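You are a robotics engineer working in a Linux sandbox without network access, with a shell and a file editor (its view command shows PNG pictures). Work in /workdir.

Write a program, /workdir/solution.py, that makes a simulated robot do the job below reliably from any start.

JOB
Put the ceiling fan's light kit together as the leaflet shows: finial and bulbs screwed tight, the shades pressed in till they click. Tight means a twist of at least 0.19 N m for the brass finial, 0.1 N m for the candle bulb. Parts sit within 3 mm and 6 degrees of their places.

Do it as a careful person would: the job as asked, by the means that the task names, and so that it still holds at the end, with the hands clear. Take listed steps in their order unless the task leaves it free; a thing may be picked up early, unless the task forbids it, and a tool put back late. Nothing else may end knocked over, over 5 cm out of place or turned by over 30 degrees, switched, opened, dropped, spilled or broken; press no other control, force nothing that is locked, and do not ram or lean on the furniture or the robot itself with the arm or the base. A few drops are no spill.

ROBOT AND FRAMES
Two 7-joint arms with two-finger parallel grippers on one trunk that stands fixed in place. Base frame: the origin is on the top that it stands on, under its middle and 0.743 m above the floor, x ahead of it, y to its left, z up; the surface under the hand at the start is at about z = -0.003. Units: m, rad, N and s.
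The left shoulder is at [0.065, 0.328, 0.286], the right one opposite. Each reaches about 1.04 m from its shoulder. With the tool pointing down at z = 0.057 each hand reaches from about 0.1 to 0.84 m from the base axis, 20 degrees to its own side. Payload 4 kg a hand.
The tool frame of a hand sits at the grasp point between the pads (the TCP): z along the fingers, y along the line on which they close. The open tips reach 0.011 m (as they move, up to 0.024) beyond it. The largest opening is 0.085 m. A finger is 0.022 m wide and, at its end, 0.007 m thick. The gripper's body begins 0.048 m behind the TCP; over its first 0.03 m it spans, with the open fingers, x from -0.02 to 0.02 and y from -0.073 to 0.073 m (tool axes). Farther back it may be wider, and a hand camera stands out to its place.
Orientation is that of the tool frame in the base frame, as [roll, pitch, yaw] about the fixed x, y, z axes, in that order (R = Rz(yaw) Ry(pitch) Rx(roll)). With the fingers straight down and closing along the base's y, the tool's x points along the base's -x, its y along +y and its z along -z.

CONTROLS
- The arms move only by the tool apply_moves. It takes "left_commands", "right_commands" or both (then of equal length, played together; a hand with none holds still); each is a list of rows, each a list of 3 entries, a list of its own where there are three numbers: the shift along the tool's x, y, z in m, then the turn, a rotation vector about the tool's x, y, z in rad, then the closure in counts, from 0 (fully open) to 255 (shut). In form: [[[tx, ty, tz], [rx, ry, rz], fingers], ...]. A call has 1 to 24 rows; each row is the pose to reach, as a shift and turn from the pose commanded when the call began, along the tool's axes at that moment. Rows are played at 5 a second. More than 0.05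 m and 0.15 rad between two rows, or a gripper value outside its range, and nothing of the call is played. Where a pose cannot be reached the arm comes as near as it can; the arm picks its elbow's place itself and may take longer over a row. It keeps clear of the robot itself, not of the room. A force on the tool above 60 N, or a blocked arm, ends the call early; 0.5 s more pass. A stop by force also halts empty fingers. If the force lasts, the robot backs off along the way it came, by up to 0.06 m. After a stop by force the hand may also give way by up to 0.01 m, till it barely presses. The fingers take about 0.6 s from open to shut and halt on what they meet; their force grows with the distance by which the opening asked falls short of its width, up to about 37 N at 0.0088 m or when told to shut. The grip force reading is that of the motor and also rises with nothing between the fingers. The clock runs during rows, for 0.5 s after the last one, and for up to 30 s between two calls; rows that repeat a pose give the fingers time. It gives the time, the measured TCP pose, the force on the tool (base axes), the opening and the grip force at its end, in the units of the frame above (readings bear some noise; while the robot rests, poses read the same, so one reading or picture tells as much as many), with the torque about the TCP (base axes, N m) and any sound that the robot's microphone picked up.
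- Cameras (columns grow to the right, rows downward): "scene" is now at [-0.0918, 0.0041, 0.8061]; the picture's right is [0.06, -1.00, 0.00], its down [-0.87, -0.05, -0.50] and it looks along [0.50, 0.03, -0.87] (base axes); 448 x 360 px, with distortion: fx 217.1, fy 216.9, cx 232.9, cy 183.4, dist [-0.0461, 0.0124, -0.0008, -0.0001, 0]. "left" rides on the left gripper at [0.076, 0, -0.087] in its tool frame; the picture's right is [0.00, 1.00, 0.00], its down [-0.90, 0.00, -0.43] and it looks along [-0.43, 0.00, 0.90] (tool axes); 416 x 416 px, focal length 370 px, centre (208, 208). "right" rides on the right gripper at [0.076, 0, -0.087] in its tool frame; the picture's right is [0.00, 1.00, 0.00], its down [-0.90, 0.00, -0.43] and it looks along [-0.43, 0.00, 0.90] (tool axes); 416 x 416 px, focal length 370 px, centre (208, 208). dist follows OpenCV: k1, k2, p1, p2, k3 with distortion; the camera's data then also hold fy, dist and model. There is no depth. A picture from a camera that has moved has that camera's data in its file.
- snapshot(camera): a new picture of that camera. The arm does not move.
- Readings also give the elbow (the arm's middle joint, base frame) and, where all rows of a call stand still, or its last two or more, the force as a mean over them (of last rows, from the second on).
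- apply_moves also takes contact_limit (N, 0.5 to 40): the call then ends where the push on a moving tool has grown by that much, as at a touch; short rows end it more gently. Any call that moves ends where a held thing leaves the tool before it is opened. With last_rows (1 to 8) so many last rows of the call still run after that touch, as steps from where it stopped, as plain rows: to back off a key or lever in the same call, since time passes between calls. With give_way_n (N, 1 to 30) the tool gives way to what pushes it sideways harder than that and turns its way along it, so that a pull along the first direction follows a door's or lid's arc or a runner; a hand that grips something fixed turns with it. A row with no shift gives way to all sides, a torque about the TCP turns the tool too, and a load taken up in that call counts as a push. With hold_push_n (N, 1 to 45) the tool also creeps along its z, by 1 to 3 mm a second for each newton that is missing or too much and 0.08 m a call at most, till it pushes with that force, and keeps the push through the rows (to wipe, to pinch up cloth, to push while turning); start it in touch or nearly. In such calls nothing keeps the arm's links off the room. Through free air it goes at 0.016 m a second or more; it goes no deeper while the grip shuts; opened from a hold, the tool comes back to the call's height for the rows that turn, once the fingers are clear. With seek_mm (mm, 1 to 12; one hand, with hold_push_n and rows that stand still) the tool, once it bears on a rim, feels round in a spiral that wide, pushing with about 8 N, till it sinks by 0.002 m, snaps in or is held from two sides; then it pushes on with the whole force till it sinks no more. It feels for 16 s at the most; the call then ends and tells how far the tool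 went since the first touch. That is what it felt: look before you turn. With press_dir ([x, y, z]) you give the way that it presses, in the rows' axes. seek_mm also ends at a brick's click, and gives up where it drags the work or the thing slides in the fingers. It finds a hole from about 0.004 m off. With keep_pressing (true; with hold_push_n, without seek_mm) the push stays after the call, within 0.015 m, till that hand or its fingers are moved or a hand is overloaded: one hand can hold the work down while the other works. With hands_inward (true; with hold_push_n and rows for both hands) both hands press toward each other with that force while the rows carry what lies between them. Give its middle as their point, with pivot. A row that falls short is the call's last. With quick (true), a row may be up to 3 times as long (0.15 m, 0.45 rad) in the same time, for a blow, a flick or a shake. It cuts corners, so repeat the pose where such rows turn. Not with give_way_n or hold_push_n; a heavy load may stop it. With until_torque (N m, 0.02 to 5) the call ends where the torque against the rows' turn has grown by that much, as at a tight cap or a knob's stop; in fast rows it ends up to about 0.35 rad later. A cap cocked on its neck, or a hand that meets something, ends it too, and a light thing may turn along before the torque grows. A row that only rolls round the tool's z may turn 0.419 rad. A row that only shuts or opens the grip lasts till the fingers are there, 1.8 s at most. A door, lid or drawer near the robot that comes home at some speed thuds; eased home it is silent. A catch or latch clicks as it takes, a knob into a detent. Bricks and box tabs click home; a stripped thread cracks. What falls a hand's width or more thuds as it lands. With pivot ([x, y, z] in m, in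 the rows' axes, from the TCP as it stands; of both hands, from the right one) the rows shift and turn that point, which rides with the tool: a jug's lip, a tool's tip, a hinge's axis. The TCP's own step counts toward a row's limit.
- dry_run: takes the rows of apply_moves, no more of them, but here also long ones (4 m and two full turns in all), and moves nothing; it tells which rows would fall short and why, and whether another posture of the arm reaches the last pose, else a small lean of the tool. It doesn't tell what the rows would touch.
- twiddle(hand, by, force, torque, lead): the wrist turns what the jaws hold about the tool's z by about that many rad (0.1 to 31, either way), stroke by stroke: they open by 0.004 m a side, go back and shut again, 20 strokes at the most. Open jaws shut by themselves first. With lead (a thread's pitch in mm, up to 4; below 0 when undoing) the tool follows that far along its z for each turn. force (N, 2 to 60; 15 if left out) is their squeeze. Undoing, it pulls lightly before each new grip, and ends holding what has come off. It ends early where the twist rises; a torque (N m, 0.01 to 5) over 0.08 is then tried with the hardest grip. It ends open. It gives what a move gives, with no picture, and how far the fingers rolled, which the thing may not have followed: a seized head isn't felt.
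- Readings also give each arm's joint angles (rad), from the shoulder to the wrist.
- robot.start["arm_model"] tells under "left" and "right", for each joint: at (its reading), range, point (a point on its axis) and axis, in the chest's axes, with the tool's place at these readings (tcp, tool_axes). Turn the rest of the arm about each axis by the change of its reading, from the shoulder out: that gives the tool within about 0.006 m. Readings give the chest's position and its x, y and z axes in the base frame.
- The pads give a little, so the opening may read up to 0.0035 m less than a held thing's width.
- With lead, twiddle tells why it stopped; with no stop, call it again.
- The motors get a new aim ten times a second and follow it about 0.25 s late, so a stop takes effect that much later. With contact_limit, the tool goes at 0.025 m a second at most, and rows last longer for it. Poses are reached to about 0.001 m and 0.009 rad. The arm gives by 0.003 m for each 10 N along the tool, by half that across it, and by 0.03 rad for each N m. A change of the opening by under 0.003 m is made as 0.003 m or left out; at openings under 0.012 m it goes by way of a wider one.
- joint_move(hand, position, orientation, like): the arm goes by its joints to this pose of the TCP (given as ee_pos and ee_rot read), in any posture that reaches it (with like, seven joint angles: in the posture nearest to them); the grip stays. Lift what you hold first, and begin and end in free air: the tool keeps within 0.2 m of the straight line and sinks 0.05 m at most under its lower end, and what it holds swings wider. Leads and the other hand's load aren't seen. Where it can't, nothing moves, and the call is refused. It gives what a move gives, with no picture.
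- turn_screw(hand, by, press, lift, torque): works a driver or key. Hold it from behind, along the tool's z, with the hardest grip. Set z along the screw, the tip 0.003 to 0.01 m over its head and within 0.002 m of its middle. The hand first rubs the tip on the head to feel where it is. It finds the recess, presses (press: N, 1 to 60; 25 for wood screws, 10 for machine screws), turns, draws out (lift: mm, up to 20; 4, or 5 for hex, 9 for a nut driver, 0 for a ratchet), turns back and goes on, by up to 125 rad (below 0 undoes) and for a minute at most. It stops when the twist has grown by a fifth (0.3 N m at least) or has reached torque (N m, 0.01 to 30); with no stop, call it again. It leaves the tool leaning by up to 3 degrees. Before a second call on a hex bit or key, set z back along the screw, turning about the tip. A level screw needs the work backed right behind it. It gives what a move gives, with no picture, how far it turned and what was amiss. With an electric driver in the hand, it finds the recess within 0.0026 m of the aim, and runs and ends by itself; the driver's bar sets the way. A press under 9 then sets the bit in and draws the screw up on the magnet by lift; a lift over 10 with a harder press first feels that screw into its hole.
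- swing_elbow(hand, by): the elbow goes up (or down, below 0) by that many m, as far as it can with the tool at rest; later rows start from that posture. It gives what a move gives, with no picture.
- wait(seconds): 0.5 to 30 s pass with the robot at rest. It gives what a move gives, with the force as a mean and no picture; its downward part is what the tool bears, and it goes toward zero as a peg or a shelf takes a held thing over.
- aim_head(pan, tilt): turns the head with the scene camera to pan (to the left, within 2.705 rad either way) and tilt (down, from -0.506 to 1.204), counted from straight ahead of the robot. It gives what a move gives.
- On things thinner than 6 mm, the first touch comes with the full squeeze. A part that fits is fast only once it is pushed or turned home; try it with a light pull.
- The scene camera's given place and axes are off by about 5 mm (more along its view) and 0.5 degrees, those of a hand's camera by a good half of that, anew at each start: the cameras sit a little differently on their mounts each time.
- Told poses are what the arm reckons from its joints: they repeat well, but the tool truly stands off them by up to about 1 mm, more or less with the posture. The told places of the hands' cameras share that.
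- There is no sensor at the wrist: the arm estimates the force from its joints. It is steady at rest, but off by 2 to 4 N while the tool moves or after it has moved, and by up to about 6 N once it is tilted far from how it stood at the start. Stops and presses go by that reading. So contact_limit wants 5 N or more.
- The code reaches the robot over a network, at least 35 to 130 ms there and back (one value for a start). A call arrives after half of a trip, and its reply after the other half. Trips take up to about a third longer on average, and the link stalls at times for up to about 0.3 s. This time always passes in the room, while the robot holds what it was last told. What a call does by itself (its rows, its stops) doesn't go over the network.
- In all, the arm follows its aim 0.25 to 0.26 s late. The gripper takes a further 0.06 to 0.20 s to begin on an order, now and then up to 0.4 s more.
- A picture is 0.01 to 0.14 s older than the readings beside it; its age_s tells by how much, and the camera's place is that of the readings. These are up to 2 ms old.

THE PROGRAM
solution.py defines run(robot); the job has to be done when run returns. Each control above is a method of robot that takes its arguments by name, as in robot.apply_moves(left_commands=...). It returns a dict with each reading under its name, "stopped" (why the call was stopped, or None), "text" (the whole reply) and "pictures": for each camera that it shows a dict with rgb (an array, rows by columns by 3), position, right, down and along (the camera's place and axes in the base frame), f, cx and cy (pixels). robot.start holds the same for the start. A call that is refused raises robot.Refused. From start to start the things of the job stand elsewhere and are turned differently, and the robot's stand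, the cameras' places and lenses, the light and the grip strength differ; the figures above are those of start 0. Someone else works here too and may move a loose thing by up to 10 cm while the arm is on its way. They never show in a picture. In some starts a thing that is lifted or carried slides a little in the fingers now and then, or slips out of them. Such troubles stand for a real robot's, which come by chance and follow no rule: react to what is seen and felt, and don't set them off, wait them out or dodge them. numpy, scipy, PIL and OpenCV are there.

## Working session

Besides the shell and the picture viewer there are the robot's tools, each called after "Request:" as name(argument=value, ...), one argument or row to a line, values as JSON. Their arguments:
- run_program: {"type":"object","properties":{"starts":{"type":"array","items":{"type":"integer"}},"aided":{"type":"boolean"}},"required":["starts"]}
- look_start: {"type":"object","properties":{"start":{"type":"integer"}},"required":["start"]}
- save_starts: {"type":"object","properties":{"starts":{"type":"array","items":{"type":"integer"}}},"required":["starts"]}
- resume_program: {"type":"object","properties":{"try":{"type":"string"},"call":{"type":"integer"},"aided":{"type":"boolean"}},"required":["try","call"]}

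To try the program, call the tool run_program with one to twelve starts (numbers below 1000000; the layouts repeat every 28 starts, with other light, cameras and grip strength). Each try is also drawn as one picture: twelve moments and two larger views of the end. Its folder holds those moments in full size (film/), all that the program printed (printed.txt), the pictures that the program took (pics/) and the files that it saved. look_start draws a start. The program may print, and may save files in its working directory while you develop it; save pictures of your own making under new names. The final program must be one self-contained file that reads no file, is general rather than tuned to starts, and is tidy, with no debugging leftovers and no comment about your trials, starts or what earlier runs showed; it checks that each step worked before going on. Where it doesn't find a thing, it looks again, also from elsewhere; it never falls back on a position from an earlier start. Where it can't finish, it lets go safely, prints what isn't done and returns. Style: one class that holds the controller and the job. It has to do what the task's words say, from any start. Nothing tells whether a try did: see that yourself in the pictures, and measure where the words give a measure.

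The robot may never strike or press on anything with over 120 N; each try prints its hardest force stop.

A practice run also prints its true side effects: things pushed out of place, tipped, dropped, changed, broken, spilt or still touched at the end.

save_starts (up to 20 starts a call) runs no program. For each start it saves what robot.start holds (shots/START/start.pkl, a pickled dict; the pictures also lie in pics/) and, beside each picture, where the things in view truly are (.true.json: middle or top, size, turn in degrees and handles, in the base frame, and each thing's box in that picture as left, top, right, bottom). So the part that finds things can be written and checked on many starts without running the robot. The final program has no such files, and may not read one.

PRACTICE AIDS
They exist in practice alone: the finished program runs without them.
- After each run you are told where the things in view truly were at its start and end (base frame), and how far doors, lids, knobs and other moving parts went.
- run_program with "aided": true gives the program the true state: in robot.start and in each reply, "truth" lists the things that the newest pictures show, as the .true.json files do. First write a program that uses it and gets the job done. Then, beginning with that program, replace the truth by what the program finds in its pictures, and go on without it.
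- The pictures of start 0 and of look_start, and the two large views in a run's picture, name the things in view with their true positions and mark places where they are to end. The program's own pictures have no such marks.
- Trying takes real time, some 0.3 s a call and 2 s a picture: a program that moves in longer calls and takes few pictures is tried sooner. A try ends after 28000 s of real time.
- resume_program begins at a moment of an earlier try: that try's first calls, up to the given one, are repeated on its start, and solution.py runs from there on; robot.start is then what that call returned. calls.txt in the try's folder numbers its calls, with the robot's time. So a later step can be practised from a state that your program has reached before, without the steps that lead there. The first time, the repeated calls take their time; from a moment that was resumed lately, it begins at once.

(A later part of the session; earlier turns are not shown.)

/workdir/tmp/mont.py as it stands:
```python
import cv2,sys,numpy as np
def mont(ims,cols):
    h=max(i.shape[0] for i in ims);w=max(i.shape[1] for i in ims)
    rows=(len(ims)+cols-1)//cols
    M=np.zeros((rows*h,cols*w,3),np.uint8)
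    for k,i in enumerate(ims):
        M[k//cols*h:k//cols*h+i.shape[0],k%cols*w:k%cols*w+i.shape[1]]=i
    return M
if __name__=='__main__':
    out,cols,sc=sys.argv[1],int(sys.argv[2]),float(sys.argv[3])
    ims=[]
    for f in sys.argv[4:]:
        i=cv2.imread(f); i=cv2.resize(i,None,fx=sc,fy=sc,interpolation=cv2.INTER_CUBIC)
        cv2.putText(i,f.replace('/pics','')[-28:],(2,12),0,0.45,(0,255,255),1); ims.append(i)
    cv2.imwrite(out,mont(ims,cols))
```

View /workdir/tmp/v.png

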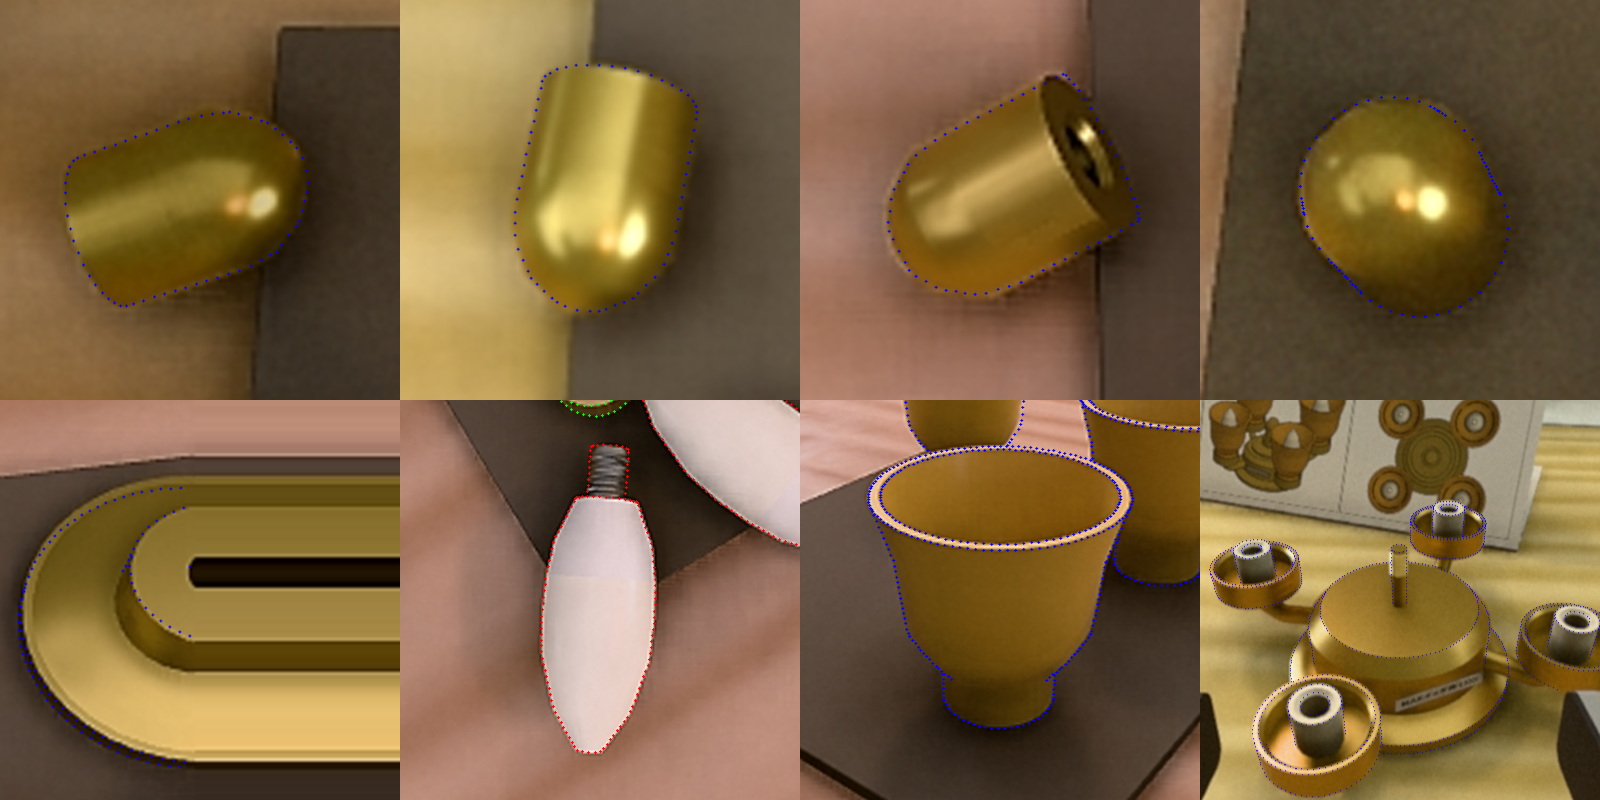

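```bash
cd /workdir && ls && ls src dev tmp runs | head -100
```

```text
dev
pics
runs
shots
solution.py
src
start0
tmp
dev:
base.py
e1.py
e10.py
e11.py
e12.py
e13.py
e14.py
e15.py
e16.py
e2.py
e3.py
e4.py
e5.py
e6.py
e7.py
e8.py
e9.py
off.py
vis.py

runs:
002_start1
003_start0
004_start0
005_start3
006_start3
007_start3
008_start0
008_start1
008_start10
008_start12
008_start13
008_start2
008_start4
008_start5
008_start6
008_start7
008_start8
008_start9
009_start3
010_start3
011_start3
012_start3
013_start3
014_start3
015_start3
016_start3
017_start3
018_start3
019_start3
020_start3
021_start3
022_start3
023_start3

src:
a_head.py
c_see.py
d_find.py

tmp:
a.png
all.py
b.png
bytag.py
c.png
cal.pkl
cal8.pkl
cal8.py
curve.py
fit1.py
fit3.pkl
known.pkl
m.png
mont.py
prof.py
t1.py
t2.py
t3.py
t4.py
v.png
v1.png
v2.png
views.py
Shade pinch (tool tilted 14deg w/ flare, TCP at rim height-2mm, mid-wall r=.0385*s/.984) holds upright; width reads .0041. Seated centre z .082 (s .984, table -.002); on cup rim .092. 29 N via inner-side pinch didn't tip fitter.
Sounds come as reply['heard'] (e.g. 'thud'). 'left_mean force' key exists for still rows. Rows are relative to COMMANDED pose (kept between calls unless stopped); after a press commanded is deeper than measured.
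One-sided pinch press up to 44 N: NO click, no retention (1 mm reversible step at 19 N).
SHADE CLICK: release shade, press both sides of rim with fingertips (opening .076 at s=.984, vertical, TCP z .1377 at touch, rim z .1235) -> heard 'snap' at 23 N, 1 mm step. ~1.8 N per mm commanded.
Straight-poke capture only ~1-1.5 mm for cover/finial/bulb. Rim->seated depth: cover 34mm, finial 5mm, bulb 8.3mm. Released on rim => falls (floor!). Fitter didn't tip at 48 N on a socket (self-locking by finger friction).
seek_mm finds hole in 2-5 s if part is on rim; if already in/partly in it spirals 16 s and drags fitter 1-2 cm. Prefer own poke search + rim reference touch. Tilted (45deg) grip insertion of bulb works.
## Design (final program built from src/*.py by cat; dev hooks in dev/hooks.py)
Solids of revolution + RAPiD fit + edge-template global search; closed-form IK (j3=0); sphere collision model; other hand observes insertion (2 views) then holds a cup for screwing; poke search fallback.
```

```bash
cd /workdir && cat src/a_head.py src/c_see.py
```

```text
"""Puts a ceiling fan's light kit together: cover, finial, four bulbs, four shades.

Every part is a solid of revolution. Parts are found by matching their outlines to the
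edges in the hands' pictures. One hand fetches a part and sets it in while the other
watches; then one hand holds the fitter while the other screws, or presses till the click.
"""
import itertools
from types import SimpleNamespace as Record

import cv2
import numpy as np
from scipy.spatial.transform import Rotation

HANDS = ('left', 'right')
OTHER = {'left': 'right', 'right': 'left'}
UP = np.array([0.0, 0.0, 1.0])

# Sections as (radius, height) in mm for a kit of scale 1, from below outward, up and inward.
SECTION = {name: np.array(points) / 1000 for name, points in {
    'hub': [(0, 0), (66, 0), (66, 3), (50, 12), (50, 40), (44.2, 48), (4, 48), (4, 84), (0, 84)],
    'cup': [(0, 37), (26, 37), (26, 54), (24, 54), (22.5, 52), (22.5, 41), (10.8, 41), (10.8, 64),
            (6, 64), (6, 48), (0, 48)],
    'cover': [(5, 0), (36, 0), (36, 3), (33, 6), (17, 11), (17, 22), (5, 22), (5, 0)],
    'finial': [(0, 13), (4.5, 13), (4.5, 0), (13, 0), (13, 22), (10, 30), (4, 35), (0, 35)],
    'bulb': [(0, 0), (5.5, 0), (5.5, 15), (8.7, 15), (13.8, 27), (15.4, 37), (16, 48), (15, 60),
             (10.7, 75), (3.7, 86), (0, 86)],
    'shade': [(18, 0), (21, 0), (21, 15), (28.5, 24), (34, 34), (37.3, 62), (43, 84), (40, 84),
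              (34.3, 62), (31, 34), (18, 15), (18, 0)],
    'holder': [(6, 0), (13, 0), (13, 16), (6, 16), (6, 0)],
}.items()}
CUP_CIRCLE = 0.0942
LEAFLET = np.array([[-0.21, 0, 0], [0.21, 0, 0], [0.21, -0.134, 0.265], [-0.21, -0.134, 0.265]])

# How far a first guess may be off along and about a thing's own axes, in m and rad.
SPREAD = {'fitter': [0.01, 0.01, 0.001, 0, 0, 0.1], 'leaflet': [0.02, 0.02, 0.002, 0, 0, 0.1],
          'holder': [0.005, 0.005, 0.001, 0, 0, 0], 'cover': [0.005, 0.005, 0.004, 0.05, 0.05, 0],
          'finial': [0.004, 0.004, 0.004, 0.2, 0.2, 0], 'bulb': [0.005, 0.005, 0.005, 0.2, 0.2, 0],
          'shade': [0.005, 0.005, 0.004, 0.1, 0.1, 0]}
SEEN = 0.4

CAMERA_AT = np.array([0.076, 0, -0.087])
CAMERA_AXES = np.array([[0, -0.9026, -0.4305], [1, 0, 0], [0, -0.4305, 0.9026]])


def unit(v):
    return v / (np.linalg.norm(v, axis=-1, keepdims=True) + 1e-12)


def turn(vector):
    return cv2.Rodrigues(np.asarray(vector, float))[0]


def rotation_vector(matrix):
    return Rotation.from_matrix(matrix).as_rotvec()


def level(angle):
    return np.stack([np.cos(angle), np.sin(angle), np.zeros_like(angle, float)], -1)


def frame(z, x):
    """Axes with the given z, and with x as near to the given one as can be."""
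    z = unit(z)
    x = unit(x - z * (z @ x))
    return np.column_stack([x, np.cross(z, x), z])


def around(count):
    return np.arange(count) * 2 * np.pi / count


def tip_reach(width):
    """How far the finger tips reach beyond the TCP at this opening."""
    return np.sqrt(0.0571 ** 2 - (width / 2 - 0.0054) ** 2) - 0.0324


def hand_balls(width):
    """Balls (x, y, z, radius in the tool frame) that stand for a hand; the pads come first."""
    tip, half = tip_reach(width), width / 2
    balls = [(x, side * (half + 0.0035), tip - z, 0.0035) for side in (-1, 1)
             for x in (-0.008, 0, 0.008) for z in (0.003, 0.011, 0.019, 0.027, 0.035)]
    for side in (-1, 1):
        balls += [(0, side * (half + 0.011), tip - 0.036, 0.011),
                  (0, side * (half + 0.018), tip - 0.052, 0.017),
                  (0, side * (0.04 + width / 6), -0.068, 0.022)]
    return np.array(balls + [(0, 0, -0.076, 0.028), (0, 0, -0.11, 0.045), (0, 0, -0.16, 0.047),
                             (0.076, 0, -0.095, 0.033), (0.055, 0, -0.13, 0.03)])


class LightKit:

    # ------------------------------------------------------------------ shapes

    def thing(self, kind, p, R):
        return Record(kind=kind, p=np.array(p, float), R=R, score=0.0, misses=0)

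    def height(self, kind):
        return SECTION[kind][:, 1].max() * self.scale if kind in SECTION else 0.1

    def radius(self, kind):
        return SECTION[kind][:, 0].max() * self.scale

    def middle(self, thing):
        return thing.p + thing.R[:, 2] * self.height(thing.kind) / 2

    def seat(self, index, rise=0.0, fitter=None):
        """A point on the axis of cup 0 to 3, or of the stud (None), in the kit's own scale."""
        fitter = fitter or self.fitter
        out = 0 if index is None else CUP_CIRCLE * level(index * np.pi / 2)
        return fitter.p + fitter.R @ (out + rise * UP) * self.scale

    def solids(self, thing):
        """The solids of revolution, as (section, origin, axes), that make up a thing."""
        if thing.kind == 'fitter':
            parts = [('hub', None, 0)] + [('cup', k, 0) for k in range(4)]
            parts += [(kind, k, rise) for (kind, k), rise in self.mounted.items()]
            return [(SECTION[kind] * self.scale, self.seat(k, rise, thing), thing.R)
                    for kind, k, rise in parts]
        return [(SECTION[thing.kind] * self.scale, thing.p, thing.R)] if thing.kind in SECTION else []

    def cones(self, things):
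        """All faces of the things: origins, axes, and the section's first and last points."""
        rows = [np.hstack([np.tile(np.r_[p, R[:, 2]], (len(section) - 1, 1)), section[:-1], section[1:]])
                for thing in things for section, p, R in self.solids(thing)]
        return np.split(np.vstack(rows + [np.zeros((0, 10))]), [3, 6, 8], axis=1)

    def outline(self, thing, eye, spacing):
        """Points on the contours and creases of a thing as seen from eye, with their tangents."""
        if thing.kind == 'leaflet':
            sides = np.roll(LEAFLET, -1, 0) - LEAFLET
            points = LEAFLET + np.linspace(0.03, 0.97, 20)[:, None, None] * sides
            return points.reshape(-1, 3) @ thing.R.T + thing.p, np.tile(unit(sides), (20, 1)) @ thing.R.T
        points, tangents = [], []
        for section, p, R in self.solids(thing):
            local = R.T @ (eye - p)
            away, bearing = np.hypot(*local[:2]), np.arctan2(local[1], local[0])
            steps = np.diff(section, axis=0)
            dr, dh = unit(steps).T
            swing, base = dh * away, -dh * section[:-1, 0] - dr * (local[2] - section[:-1, 1])
            for i, (r, h) in enumerate(section[:-1]):
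                if abs(base[i]) < swing[i]:
                    count = int(np.ceil(np.hypot(*steps[i]) / spacing))
                    along = section[i] + (np.arange(count)[:, None] + 0.5) / count * steps[i]
                    for out in level(bearing + np.array([-1, 1]) * np.arccos(-base[i] / swing[i])):
                        plane = np.array([out, UP]) @ R.T
                        points.append(p + along @ plane)
                        tangents.append(np.tile([dr[i], dh[i]] @ plane, (count, 1)))
                if i == 0:
                    continue
                angles = around(max(8, int(2 * np.pi * r / spacing)))
                before, after = (swing[i - 1:i + 1, None] * np.cos(angles) + base[i - 1:i + 1, None]) > 0
                bend = np.arctan2(dr[i - 1] * dh[i] - dh[i - 1] * dr[i], dr[i - 1] * dr[i] + dh[i - 1] * dh[i])
                angles = bearing + angles[(before != after) & (bend > 0) | before & after & (bend > 0.75)]
                points.append(p + (r * level(angles) + h * UP) @ R.T)
                tangents.append(level(angles + np.pi / 2) @ R.T)
        return np.vstack(points), np.vstack(tangents)

    def hidden(self, points, eye, things, balls):
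        """Which of the points the things or the balls hide from the eye."""
        rays = unit(eye - points)
        far = np.linalg.norm(eye - points, axis=1)[:, None]
        to_ball = balls[:, :3] - points[:, None]
        t = np.einsum('pbk,pk->pb', to_ball, rays)
        missed = np.sum(to_ball ** 2, 2) - t ** 2
        hit = ((missed < (balls[:, 3] + 0.002) ** 2) & (t > 0) & (t < far)).any(1)
        origin, axis, first, last = self.cones(things)
        dr, dh = unit(last - first).T
        start = points[:, None] - origin
        h0, h1 = np.einsum('pck,ck->pc', start, axis), rays @ axis.T
        xx, xd, dd = np.sum(start ** 2, 2) - h0 ** 2, np.einsum('pck,pk->pc', start, rays) - h0 * h1, 1 - h1 ** 2
        e0, e1 = dh * first[:, 0] + dr * (h0 - first[:, 1]), dr * h1
        a, b = dh ** 2 * dd - e1 ** 2, dh ** 2 * xd - e0 * e1
        square = e0 ** 2 * dd - 2 * e0 * e1 * xd + e1 ** 2 * xx - dh ** 2 * (xx * dd - xd ** 2)
        for sign in (-1, 1):
            t = (sign * np.abs(dh) * np.sqrt(np.abs(square)) - b) / (a + 1e-15)
            r = np.sqrt(np.abs(xx + 2 * t * xd + t * t * dd)) - first[:, 0]
            h = h0 + t * h1 - first[:, 1]
            along = r * dr + h * dh
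            hit |= ((np.abs(r * dh - h * dr) < 1e-6) & (along > 0) & (t > 0.003) & (t < far)
                    & (along < np.linalg.norm(last - first, axis=1))).any(1)
        return hit

    # ------------------------------------------------------------------ pictures

    def develop(self, camera, picture, balls):
        """A view: the picture made ready for edge finding, with its camera's data."""
        rgb, f = picture['rgb'], picture['f']
        centre = np.array([picture['cx'], picture['cy']]) - 0.5
        if 'dist' in picture:
            lens = np.array([[f, 0, centre[0]], [0, picture['fy'], centre[1]], [0, 0, 1]])
            rgb = cv2.undistort(rgb, lens, np.array(picture['dist']))
        rgb = cv2.GaussianBlur(rgb.astype(np.float32), (0, 0), 0.8)
        at = np.array(picture['position'])
        balls = balls[np.linalg.norm(balls[:, :3] - at, axis=1) > balls[:, 3] + 0.02]
        return Record(camera=camera, rgb=rgb, image=np.log(rgb + 40), f=f, centre=centre, at=at, balls=balls,
                      axes=np.column_stack([picture[k] for k in ('right', 'down', 'along')]), ridges=None)

    def eye(self, view):
        mount = self.mount[view.camera]
        return view.at + view.axes @ mount[:3], view.axes @ turn(mount[3:])

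    def project(self, view, points):
        eye, axes = self.eye(view)
        local = (points - eye) @ axes
        return local[..., :2] / np.maximum(local[..., 2:], 0.01) * view.f + view.centre

    @staticmethod
    def inside(view, pixels):
        return ((pixels > 2) & (pixels < np.array(view.rgb.shape[1::-1]) - 3)).all(-1)

    @staticmethod
    def sample(image, pixels):
        return cv2.remap(image, pixels.astype(np.float32), None, cv2.INTER_LINEAR,
                         borderMode=cv2.BORDER_REPLICATE)

    def contour(self, thing, view, others, pitch=5):
        """The outline's points that a view shows: in space, in pixels, and their normals there."""
        eye = self.eye(view)[0]
        points, tangents = self.outline(thing, eye, pitch * np.linalg.norm(eye - self.middle(thing)) / view.f)
        pixels = self.project(view, points)
        normals = unit(self.project(view, points + 1e-4 * tangents) - pixels)[:, ::-1] * [1, -1]
        seen = self.inside(view, pixels)
        seen[seen] = ~self.hidden(points[seen], eye, [thing] + [t for t in others if t is not thing], view.balls)
        return points[seen], pixels[seen], normals[seen]

    def edges(self, view, pixels, normals, reach):
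        """How far along each normal the likeliest edge lies, and how clear it is (0 to 1)."""
        steps = np.arange(-np.ceil(reach) - 1, np.ceil(reach) + 1.1, 0.5)
        line = pixels[:, None] + steps[:, None] * normals[:, None]
        side = normals[:, None, ::-1] * [1, -1]
        left, right = self.sample(view.image, line - side), self.sample(view.image, line + side)
        both = (left + right) / 2
        slope = np.linalg.norm(both[:, 2:] - both[:, :-2], axis=2)
        askew = np.linalg.norm(right - left, axis=2)[:, 2:-2] / 2
        before, peak, after = slope[:, :-2], slope[:, 1:-1], slope[:, 2:]
        clear = np.maximum(peak - 1.5 * askew - 0.005, 0) * (peak >= before) * (peak >= after)
        clear /= clear + 0.025
        best = np.arange(len(pixels)), np.argmax(clear * np.exp(-0.5 * (steps[2:-2] / reach) ** 2), 1)
        shift = 0.25 * (before - after)[best] / np.minimum((before - 2 * peak + after)[best], -1e-6)
        return steps[2:-2][best[1]] + np.clip(shift, -0.25, 0.25), clear[best]

    def match(self, thing, views, others):
        """The share of a thing's outline that lies on edges in the views."""
        marks = [np.zeros(6)]
        for view in views:
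            _, pixels, normals = self.contour(thing, view, others, 3)
            if len(pixels):
                slack = 0.8 + 0.0007 * view.f / np.linalg.norm(view.at - thing.p)
                off, clear = self.edges(view, pixels, normals, slack)
                marks.append(clear * np.exp(-0.5 * (off / slack) ** 2))
        return float(np.concatenate(marks).mean())

    def fit(self, free, views, others=(), reaches=(6, 4, 3, 2, 1.5), calibrate=False):
        """Moves things till their outlines lie on the views' edges.

        free pairs each thing with how far it is likely to be off along and about its own axes.
        Each view may be off a little as a whole, since the arm is. With calibrate, the cameras'
        mounts and the kit's scale are fitted too.
        """
        things = [thing for thing, _ in free]
        others = things + [t for t in others if all(t is not u for u in things)]
        first_view, first_mount = 6 * len(free), 6 * len(free) + 3 * len(views)
        loose = np.r_[np.ravel([spread for _, spread in free]), np.full(3 * len(views), 0.0005),
                      np.r_[np.tile([0.003, 0.003, 0.006, 0.006, 0.006, 0.006], 2), 0.04] * calibrate]
        moved = np.zeros(len(loose))
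        if calibrate:
            moved[first_mount:-1] = np.r_[self.mount['left'], self.mount['right']] / loose[first_mount:-1]
        views = [Record(**vars(view)) for view in views]
        for reach in reaches:
            rows, offs, weights = [], [], []
            for (i, thing), (j, view) in itertools.product(enumerate(things), enumerate(views)):
                points, pixels, normals = self.contour(thing, view, others, 4)
                if not len(points):
                    continue
                off, clear = self.edges(view, pixels, normals, reach)
                eye, axes = self.eye(view)
                local = (points - eye) @ axes
                pull = np.column_stack([normals, -np.sum(normals * local[:, :2], 1) / local[:, 2]])
                pull *= view.f / local[:, 2:]
                world = pull @ axes.T
                row = np.zeros((len(points), len(loose)))
                row[:, 6 * i:6 * i + 3] = world @ thing.R
                row[:, 6 * i + 3:6 * i + 6] = np.cross(points - self.middle(thing), world) @ thing.R
                row[:, first_view + 3 * j:first_view + 3 * j + 3] = -world
                k = first_mount + 6 * (view.camera == 'right')
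                row[:, k:k + 6] = -np.hstack([pull, np.cross(local, pull)])
                row[:, -1] = np.sum(world * (points - thing.p), 1)
                rows.append(row * loose)
                offs.append(off)
                weights.append(clear)
            if not rows:
                return
            rows, offs, weights = np.vstack(rows), np.concatenate(offs), np.concatenate(weights)
            step = np.zeros(len(loose))
            for spread in np.array([1, 0.6, 0.4, 0.3, 0.3]) * reach:
                weighted = rows.T * (weights / (1 + ((offs - rows @ step) / spread) ** 2) ** 2 / reach)
                step = np.linalg.solve(weighted @ rows + np.eye(len(loose)), weighted @ offs - moved)
            moved += step
            step *= loose
            for thing, change in zip(things, step[:first_view].reshape(-1, 6)):
                middle = self.middle(thing) + thing.R @ change[:3]
                thing.R = thing.R @ turn(change[3:])
                thing.p = thing.p + middle - self.middle(thing)
            for view, change in zip(views, step[first_view:first_mount].reshape(-1, 3)):
                view.at = view.at + change
            for hand, change in zip(HANDS, step[first_mount:-1].reshape(2, 6)):
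                self.mount[hand] = self.mount[hand] + change
            self.scale *= 1 + step[-1]
```

```bash
cd /workdir && cat src/d_find.py dev/off.py dev/base.py
```

```text
    # ------------------------------------------------------------------ finding things

    def ridges(self, view):
        """For twelve directions, how clear an edge across that direction lies near each pixel."""
        if view.ridges is None:
            dx, dy = (cv2.Sobel(view.image, cv2.CV_32F, *order, scale=0.125) for order in ((1, 0), (0, 1)))
            slope = np.array([np.linalg.norm(dx * np.cos(a) + dy * np.sin(a), axis=2) for a in around(24)[:12]])
            clear = np.maximum(slope - 1.5 * np.roll(slope, 6, 0) - 0.005, 0).astype(np.float32)
            view.ridges = np.array([cv2.GaussianBlur(cv2.dilate(c / (c + 0.04), None), (0, 0), 1) for c in clear])
        return view.ridges

    def rests(self, kind):
        """The ways a thing may rest: the height of its middle over the table, and its axes."""
        half = self.height(kind) / 2
        if kind in ('fitter', 'leaflet'):
            alike = kind == 'fitter' and all(index is None for _, index in self.mounted)
            return [(half, [turn(UP * a) for a in around(120)[:30 if alike else 120]])]
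        rests = [(half + 0.005, [np.eye(3)])]
        for rise, slope in {'finial': [(0.016, 0)], 'shade': [(0.039, 0.17)],
                            'bulb': [(0.02, 0), (0.024, 0.45), (0.024, -0.45)]}.get(kind, []):
            rests.append((rise, [frame(level(a) + slope * UP, UP) for a in around(30)]))
        return rests

    def coloured_like(self, kind, view, middles):
        """Whether the view shows that kind's colour at these places: how blue it is tells most."""
        def colours(points):
            pixels = self.project(view, points)
            return self.sample(view.rgb, pixels), self.inside(view, pixels).all(1)
        spread, least, most = {'bulb': (0.007, 0.72, 1), 'shade': (0.02, 0, 0.36), 'cover': (0.022, 0, 0.55),
                               'finial': (0.008, 0, 0.55), 'holder': (0.0095, 0.25, 0.8),
                               'fitter': (0.025, 0, 0.6), 'leaflet': (0.06, 0.55, 1)}[kind]
        middles = middles[:, None] + (kind == 'holder') * self.height(kind) / 2 * UP
        rgb, good = colours(middles + spread * level(around(7)))
        blue, light = np.median(rgb[..., 2] / (rgb.max(2) + 1), 1), np.median(rgb.max(2), 1)
        if kind == 'holder':
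            good &= colours(middles)[0][:, 0].max(1) < 0.65 * light
        return good & (blue >= least) & (blue <= most) & (light > (130 if kind == 'bulb' else 35))

    def guesses(self, kind, view, centre, span):
        """Poses near the centre in which a thing's outline meets the view's edges, best first."""
        step = 0.008 if kind == 'leaflet' else 0.003
        tile = np.stack(np.meshgrid(*[np.arange(-20, 20) * step] * 2, [0]), -1).reshape(-1, 3)
        count = int(np.ceil(span / (20 * step)))
        corners = (np.arange(count) - (count - 1) / 2) * 40 * step
        ridges, eye, found = self.ridges(view), self.eye(view)[0], []
        for x, y, (rise, turns) in itertools.product(corners, corners, self.rests(kind)):
            middle = np.array([centre[0] + x, centre[1] + y, self.table + rise])
            shifts = tile[self.coloured_like(kind, view, middle + tile)]
            for R in turns if len(shifts) else []:
                thing = self.thing(kind, middle - R[:, 2] * self.height(kind) / 2, R)
                points, tangents = self.outline(thing, eye, 0.008 if kind in ('fitter', 'shade') else 0.003)
                keep = np.flatnonzero(~self.hidden(points, eye, [thing], np.zeros((0, 4))))
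                keep = keep[::max(1, len(keep) // (80 if kind == 'fitter' else 32))]
                along = self.project(view, points[keep] + 1e-4 * tangents[keep]) - self.project(view, points[keep])
                way = np.round(np.arctan2(-along[:, 0], along[:, 1]) / np.pi * 12).astype(int) % 12
                pixels = self.project(view, points[keep] + shifts[:, None])
                seen = self.inside(view, pixels)
                pixels = ((pixels + 0.5) * seen[..., None]).astype(int)
                scores = np.mean(ridges[way, pixels[..., 1], pixels[..., 0]] * seen, 1)
                while scores.max() > 0.3 and kind != 'leaflet' or scores.min() >= 0:
                    best = shifts[scores.argmax()]
                    found.append((scores.max(), self.thing(kind, thing.p + best, R)))
                    scores[np.linalg.norm(shifts - best, axis=1) < 0.025] = -1
        return [thing for _, thing in sorted(found, key=lambda pair: -pair[0])]

    def overlap(self, one, two):
        """Whether two things would have to share their room."""
        if {one.kind, two.kind} == {'holder', 'bulb'}:
            return False
        cores = [np.array([np.r_[self.middle(t) + k * 0.2 * self.height(t.kind) * t.R[:, 2], 0.006]
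                           for k in (-1, 0, 1)]) for t in (one, two)]
        return min(self.gaps(cores[0], self.obstacles([two])).min(),
                   self.gaps(cores[1], self.obstacles([one])).min()) < 0

    def find(self, kind, views, centre, span, known, tries=14):
        """The things of a kind that the views show near the centre, besides the known ones."""
        tried, fitted = [], []
        for guess in itertools.chain(*itertools.zip_longest(*[self.guesses(kind, v, centre, span) for v in views])):
            if guess is None or len(tried) >= tries:
                continue
            heading = guess.R[:, 2 if kind in SECTION else 0]
            if any(np.linalg.norm(self.middle(guess) - p) < 0.015 and heading @ z > 0.5 for p, z in tried):
                continue
            if any(self.overlap(guess, other) for other in known):
                continue
            tried.append((self.middle(guess), heading))
            self.fit([(guess, SPREAD[kind])], views, known)
            guess.score = self.match(guess, views, known)
            fitted.append(guess)
        found = []
        for thing in sorted(fitted, key=lambda t: -t.score):
            if thing.score > SEEN and not any(self.overlap(thing, other) for other in known + found):
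                found.append(thing)
        return found

    def obstacles(self, things):
        """The things' outer faces, ready for gaps()."""
        origin, axis, first, last = self.cones(things)
        outer = last[:, 1] > first[:, 1]
        return origin[outer], axis[outer], first[outer], last[outer], [t for t in things if t.kind == 'leaflet']

    @staticmethod
    def gaps(balls, obstacles):
        """How far each ball keeps clear of the obstacles."""
        origin, axis, first, last, leaflets = obstacles
        points = balls[:, :3]
        h = points @ axis.T - np.sum(origin * axis, 1)
        square = np.sum(points ** 2, 1)[:, None] - 2 * points @ origin.T + np.sum(origin ** 2, 1)
        share = np.clip((h - first[:, 1]) / (last[:, 1] - first[:, 1]), 0, 1)
        beside = np.sqrt(np.abs(square - h ** 2)) - first[:, 0] - share * (last[:, 0] - first[:, 0])
        beyond = np.maximum(first[:, 1] - h, h - last[:, 1])
        gap = np.hypot(np.maximum(beside, 0), np.maximum(beyond, 0)) + np.minimum(np.maximum(beside, beyond), 0)
        gap = gap.min(1, initial=1.0)
        for leaflet in leaflets:
            x, y, z = ((points - leaflet.p) @ leaflet.R).T
            faces = np.max([np.abs(x) - 0.21, 0.89 * y + 0.45 * z, z - 0.265, -0.98 * (y + 0.195) + 0.21 * z], 0)
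            gap = np.minimum(gap, faces - 0.015)
        return gap - balls[:, 3]
"""offline helpers"""
import pickle,json,glob,time,sys,os
os.environ['OMP_NUM_THREADS']='1'; os.environ['OPENBLAS_NUM_THREADS']='1'
sys.path.insert(0,'/workdir/tmp')
from mont import mont
_src=''.join(open(f).read() for f in sorted(glob.glob('/workdir/src/*.py'))); open('/workdir/tmp/all.py','w').write(_src)
exec(compile(_src,'/workdir/tmp/all.py','exec'))
cv2.setNumThreads(1)
np.set_printoptions(precision=4,suppress=True,linewidth=170)
STARTS=[0,1,2,4,5,6,7,8,9,10,12,13]
def truth(st): return json.load(open(f'/workdir/shots/{st}/pics/000_scene.true.json'))['things']
def bare():
    k=LightKit.__new__(LightKit); k.scale=1.0; k.mounted={}; k.mount={c:np.zeros(6) for c in ('left','right','scene')}; k.table=0.0; k.loose=[]; k.fitter=None; k.leaflet=None
    return k
def dev(k,v):
    if 'tool' in v:
        b=hand_balls(v.get('width',0.085)); b[:,:3]=b[:,:3]@v['tool'][1].T+v['tool'][0]
    else: b=np.zeros((0,4))
    w=k.develop(v['cam'],v,b); w.tag=v['tag']; w.raw=v['rgb']; w.truth=v.get('truth'); return w
def load(st,run='008'):
    k=bare(); T=truth(st); k.scale=T[0]['size'][0]/0.185; k.table=T[0]['foot_top_z'][0]
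    k.fitter=k.thing('fitter',np.r_[T[0]['centre'][:2],k.table],turn(UP*np.radians(T[0]['yaw']+45)))
    return k,[dev(k,v) for v in pickle.load(open(f'/workdir/runs/{run}_start{st}/views.pkl','rb'))],T
def draw(k,view,things,z=2,crop=None,size=None,label=''):
    im=cv2.resize(view.raw[...,::-1],None,fx=z,fy=z,interpolation=cv2.INTER_CUBIC)
    for t in things:
        _,px,_=k.contour(t,view,things,3)
        for u in (px+0.5)*z-0.5: cv2.circle(im,(int(round(u[0])),int(round(u[1]))),1 if z>=2 else 0,{'bulb':(0,0,255),'holder':(0,255,0)}.get(t.kind,(255,0,0)),-1)
    if crop is not None:
        c=(k.project(view,crop[0])+0.5)*z; r=int(crop[1]*view.f/np.linalg.norm(view.at-crop[0])*z)
        im=cv2.getRectSubPix(im,(2*r,2*r),(float(c[0]),float(c[1])))
    if size: im=cv2.resize(im,(size,size),interpolation=cv2.INTER_AREA)
    cv2.putText(im,label,(2,14),0,0.5,(255,255,0),2)
    return im
FLAT=[0.01,0.01,0.01,0,0,0.1]
import numpy as np, cv2, time, pickle
from scipy.spatial.transform import Rotation as Rot
np.set_printoptions(precision=4, suppress=True, linewidth=160)
UP=np.array([0,0,1.0])
CAM_AT=np.array([0.076,0,-0.087])
CAM_AXES=np.column_stack([[0,1,0],[-0.9026,0,-0.4305],[-0.4305,0,0.9026]])
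def unit(v): v=np.asarray(v,float); return v/np.linalg.norm(v)
def turn(v): return cv2.Rodrigues(np.asarray(v,float))[0]
def flat(a): return np.array([np.cos(a),np.sin(a),0.0])
def frame(z,x):
    z=unit(z); x=unit(x-z*(z@x)); return np.column_stack([x,np.cross(z,x),z])
def cam_pose(target, eye, up):
    a=unit(np.array(target,float)-eye)
    d=-np.array(up,float); d=unit(d-a*(d@a))
    R=np.column_stack([np.cross(d,a),d,a])@CAM_AXES.T
    return np.array(eye)-R@CAM_AT,R
class Base:
    def __init__(self, robot):
        self.robot=robot; self.now=robot.start
        m=pickle.load(open('/workdir/shots/0/start.pkl','rb'))['arm_model'] if 'arm_model' not in robot.start else robot.start['arm_model']
        self.arm={h:{k:np.array(v) for k,v in m[h].items()} for h in m}
        self.chest=np.array(robot.start['chest position'])
        self.closure={h:self.counts(self.now[h+'_gripper_width']) if self.now[h+'_grasp_force']<5 else 255 for h in m}
        self.log=[]
    def counts(self,w): return int(np.clip(round(255*(1-w/0.085)),0,255))
    def call(self,name,**kw):
        r=getattr(self.robot,name)(**kw)
        if 't' in r: self.now=r
        return r
    def pose(self,h):
        return np.array(self.now[h+'_ee_pos']),Rot.from_euler('xyz',self.now[h+'_ee_rot']).as_matrix()
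    def joints(self,h): return np.array(self.now[h+'_joint angles'])
    def fk(self,h,q):
        a=self.arm[h]; R=np.eye(3); t=self.chest.copy(); pts=[];axs=[]
        for p,ax,d in zip(a['point'],a['axis'],q-a['at']):
            pts.append(R@p+t); axs.append(R@ax)
            Rn=R@turn(ax*d); t=pts[-1]-Rn@p; R=Rn
        return R@a['tcp']+t,R@a['tool_axes'].T,np.array(pts),np.array(axs)
    def ik(self,h,p,R,q,margin=0.12):
        lo,hi=self.arm[h]['range'].T+np.array([[margin],[-margin]])
        q=np.clip(q,lo,hi)
        for it in range(60):
            tp,tR,pts,axs=self.fk(h,q)
            e=np.r_[p-tp,0.3*Rot.from_matrix(R@tR.T).as_rotvec()]
            J=np.vstack([np.cross(axs,tp-pts).T,0.3*axs.T])
            pull=np.zeros(7); pull[2]=-0.3*q[2]
            pull+=0.5*(np.maximum(lo+0.3-q,0)-np.maximum(q-hi+0.3,0))
            if it>45: pull*=0
            Ji=J.T@np.linalg.inv(J@J.T+1e-4*np.eye(6))
            dq=Ji@e+pull-np.linalg.pinv(J)@(J@pull)
            if np.abs(dq).max()<2e-3: break
            q=np.clip(q+dq*min(1,0.4/np.abs(dq).max()),lo,hi)
        return q if np.linalg.norm(e)<1.5e-3 else None
    def posture(self,h,p,R):
        w=p-0.31*R[:,2]-self.arm[h]['point'][1]-self.chest
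        az=np.arctan2(w[1],w[0])*self.arm[h]['axis'][0][2]
        best=None
        for j7 in (0,2,-2):
            q=self.ik(h,p,R,np.array([az,0.4,0,1.5,0,1.2,j7]))
            if q is not None:
                c=abs(q[2])*2+0.3*abs(q[4])+0.05*abs(q[6]-self.joints(h)[6])
                if best is None or c<best[0]: best=(c,q)
        return None if best is None else best[1]
    def jump(self,h,p,R):
        q=self.posture(h,p,R)
        if q is None: print('no ik',h,p); return False
        try:
            t=self.now['t']; q0=self.joints(h)
            r=self.call('joint_move',hand=h,position=list(map(float,p)),orientation=Rot.from_matrix(R).as_euler('xyz').tolist(),like=q.tolist())
        except self.robot.Refused as e:
            print('refused',h,p,q,e); return False
        if np.abs(self.joints(h)-q).max()>0.15 or r['stopped']: print('jump',h,p,'asked',q,'got',self.joints(h),r['stopped'])
        return not r['stopped']
    def move(self,h,p=None,R=None,width=None,step=0.03,ang=0.12,hold=0,**kw):
        p0,R0=self.pose(h)
        p=p0 if p is None else np.array(p,float); R=R0 if R is None else R
        if width is not None: self.closure[h]=self.counts(width)
        d=R0.T@(p-p0); w=Rot.from_matrix(R0.T@R).as_rotvec()
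        n=max(1,int(np.ceil(max(np.linalg.norm(d)/step,np.linalg.norm(w)/ang))))
        m=min(n,24-hold)
        rows=[[(d*min(k,m)/n).tolist(),(w*min(k,m)/n).tolist(),self.closure[h]] for k in range(1,m+1+hold)]
        r=self.call('apply_moves',**{h+'_commands':rows},**kw)
        if m<n and not r['stopped']: return self.move(h,p,R,None,step,ang,hold,**kw)
        return r
    def snap(self,h,tag=''):
        r=self.robot.snapshot(camera=h); v=dict(r['pictures'][h]); v['tag']=tag; v['cam']=h; v['truth']=r.get('truth')
        if h!='scene': v['tool']=self.pose(h); v['q']=self.joints(h); v['width']=self.now[h+'_gripper_width']
        self.log.append(v); self.truth=r.get('truth')
        return v
    def save(self): pickle.dump(self.log,open('views.pkl','wb'))
    def say(self,h,tag,r=None):
        r=r or self.now
        extra=[l for l in r['text'].split('\n') if not l.startswith(('left','right','chest','head','t:'))]
        print(tag,'t',r['t'],'p',r[h+'_ee_pos'],'rot',r[h+'_ee_rot'],'F',r[h+'_ft_force'],'M',r[h+'_moment'],'w',r[h+'_gripper_width'],'g',r[h+'_grasp_force'],'stop',(r['stopped'] or '')[:70],[e[:160] for e in extra if e!=r['stopped']] or '')
    def things(self,name,truth=None):
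        return [t for t in (truth or self.robot.start['truth']) if name in t['name']]
```

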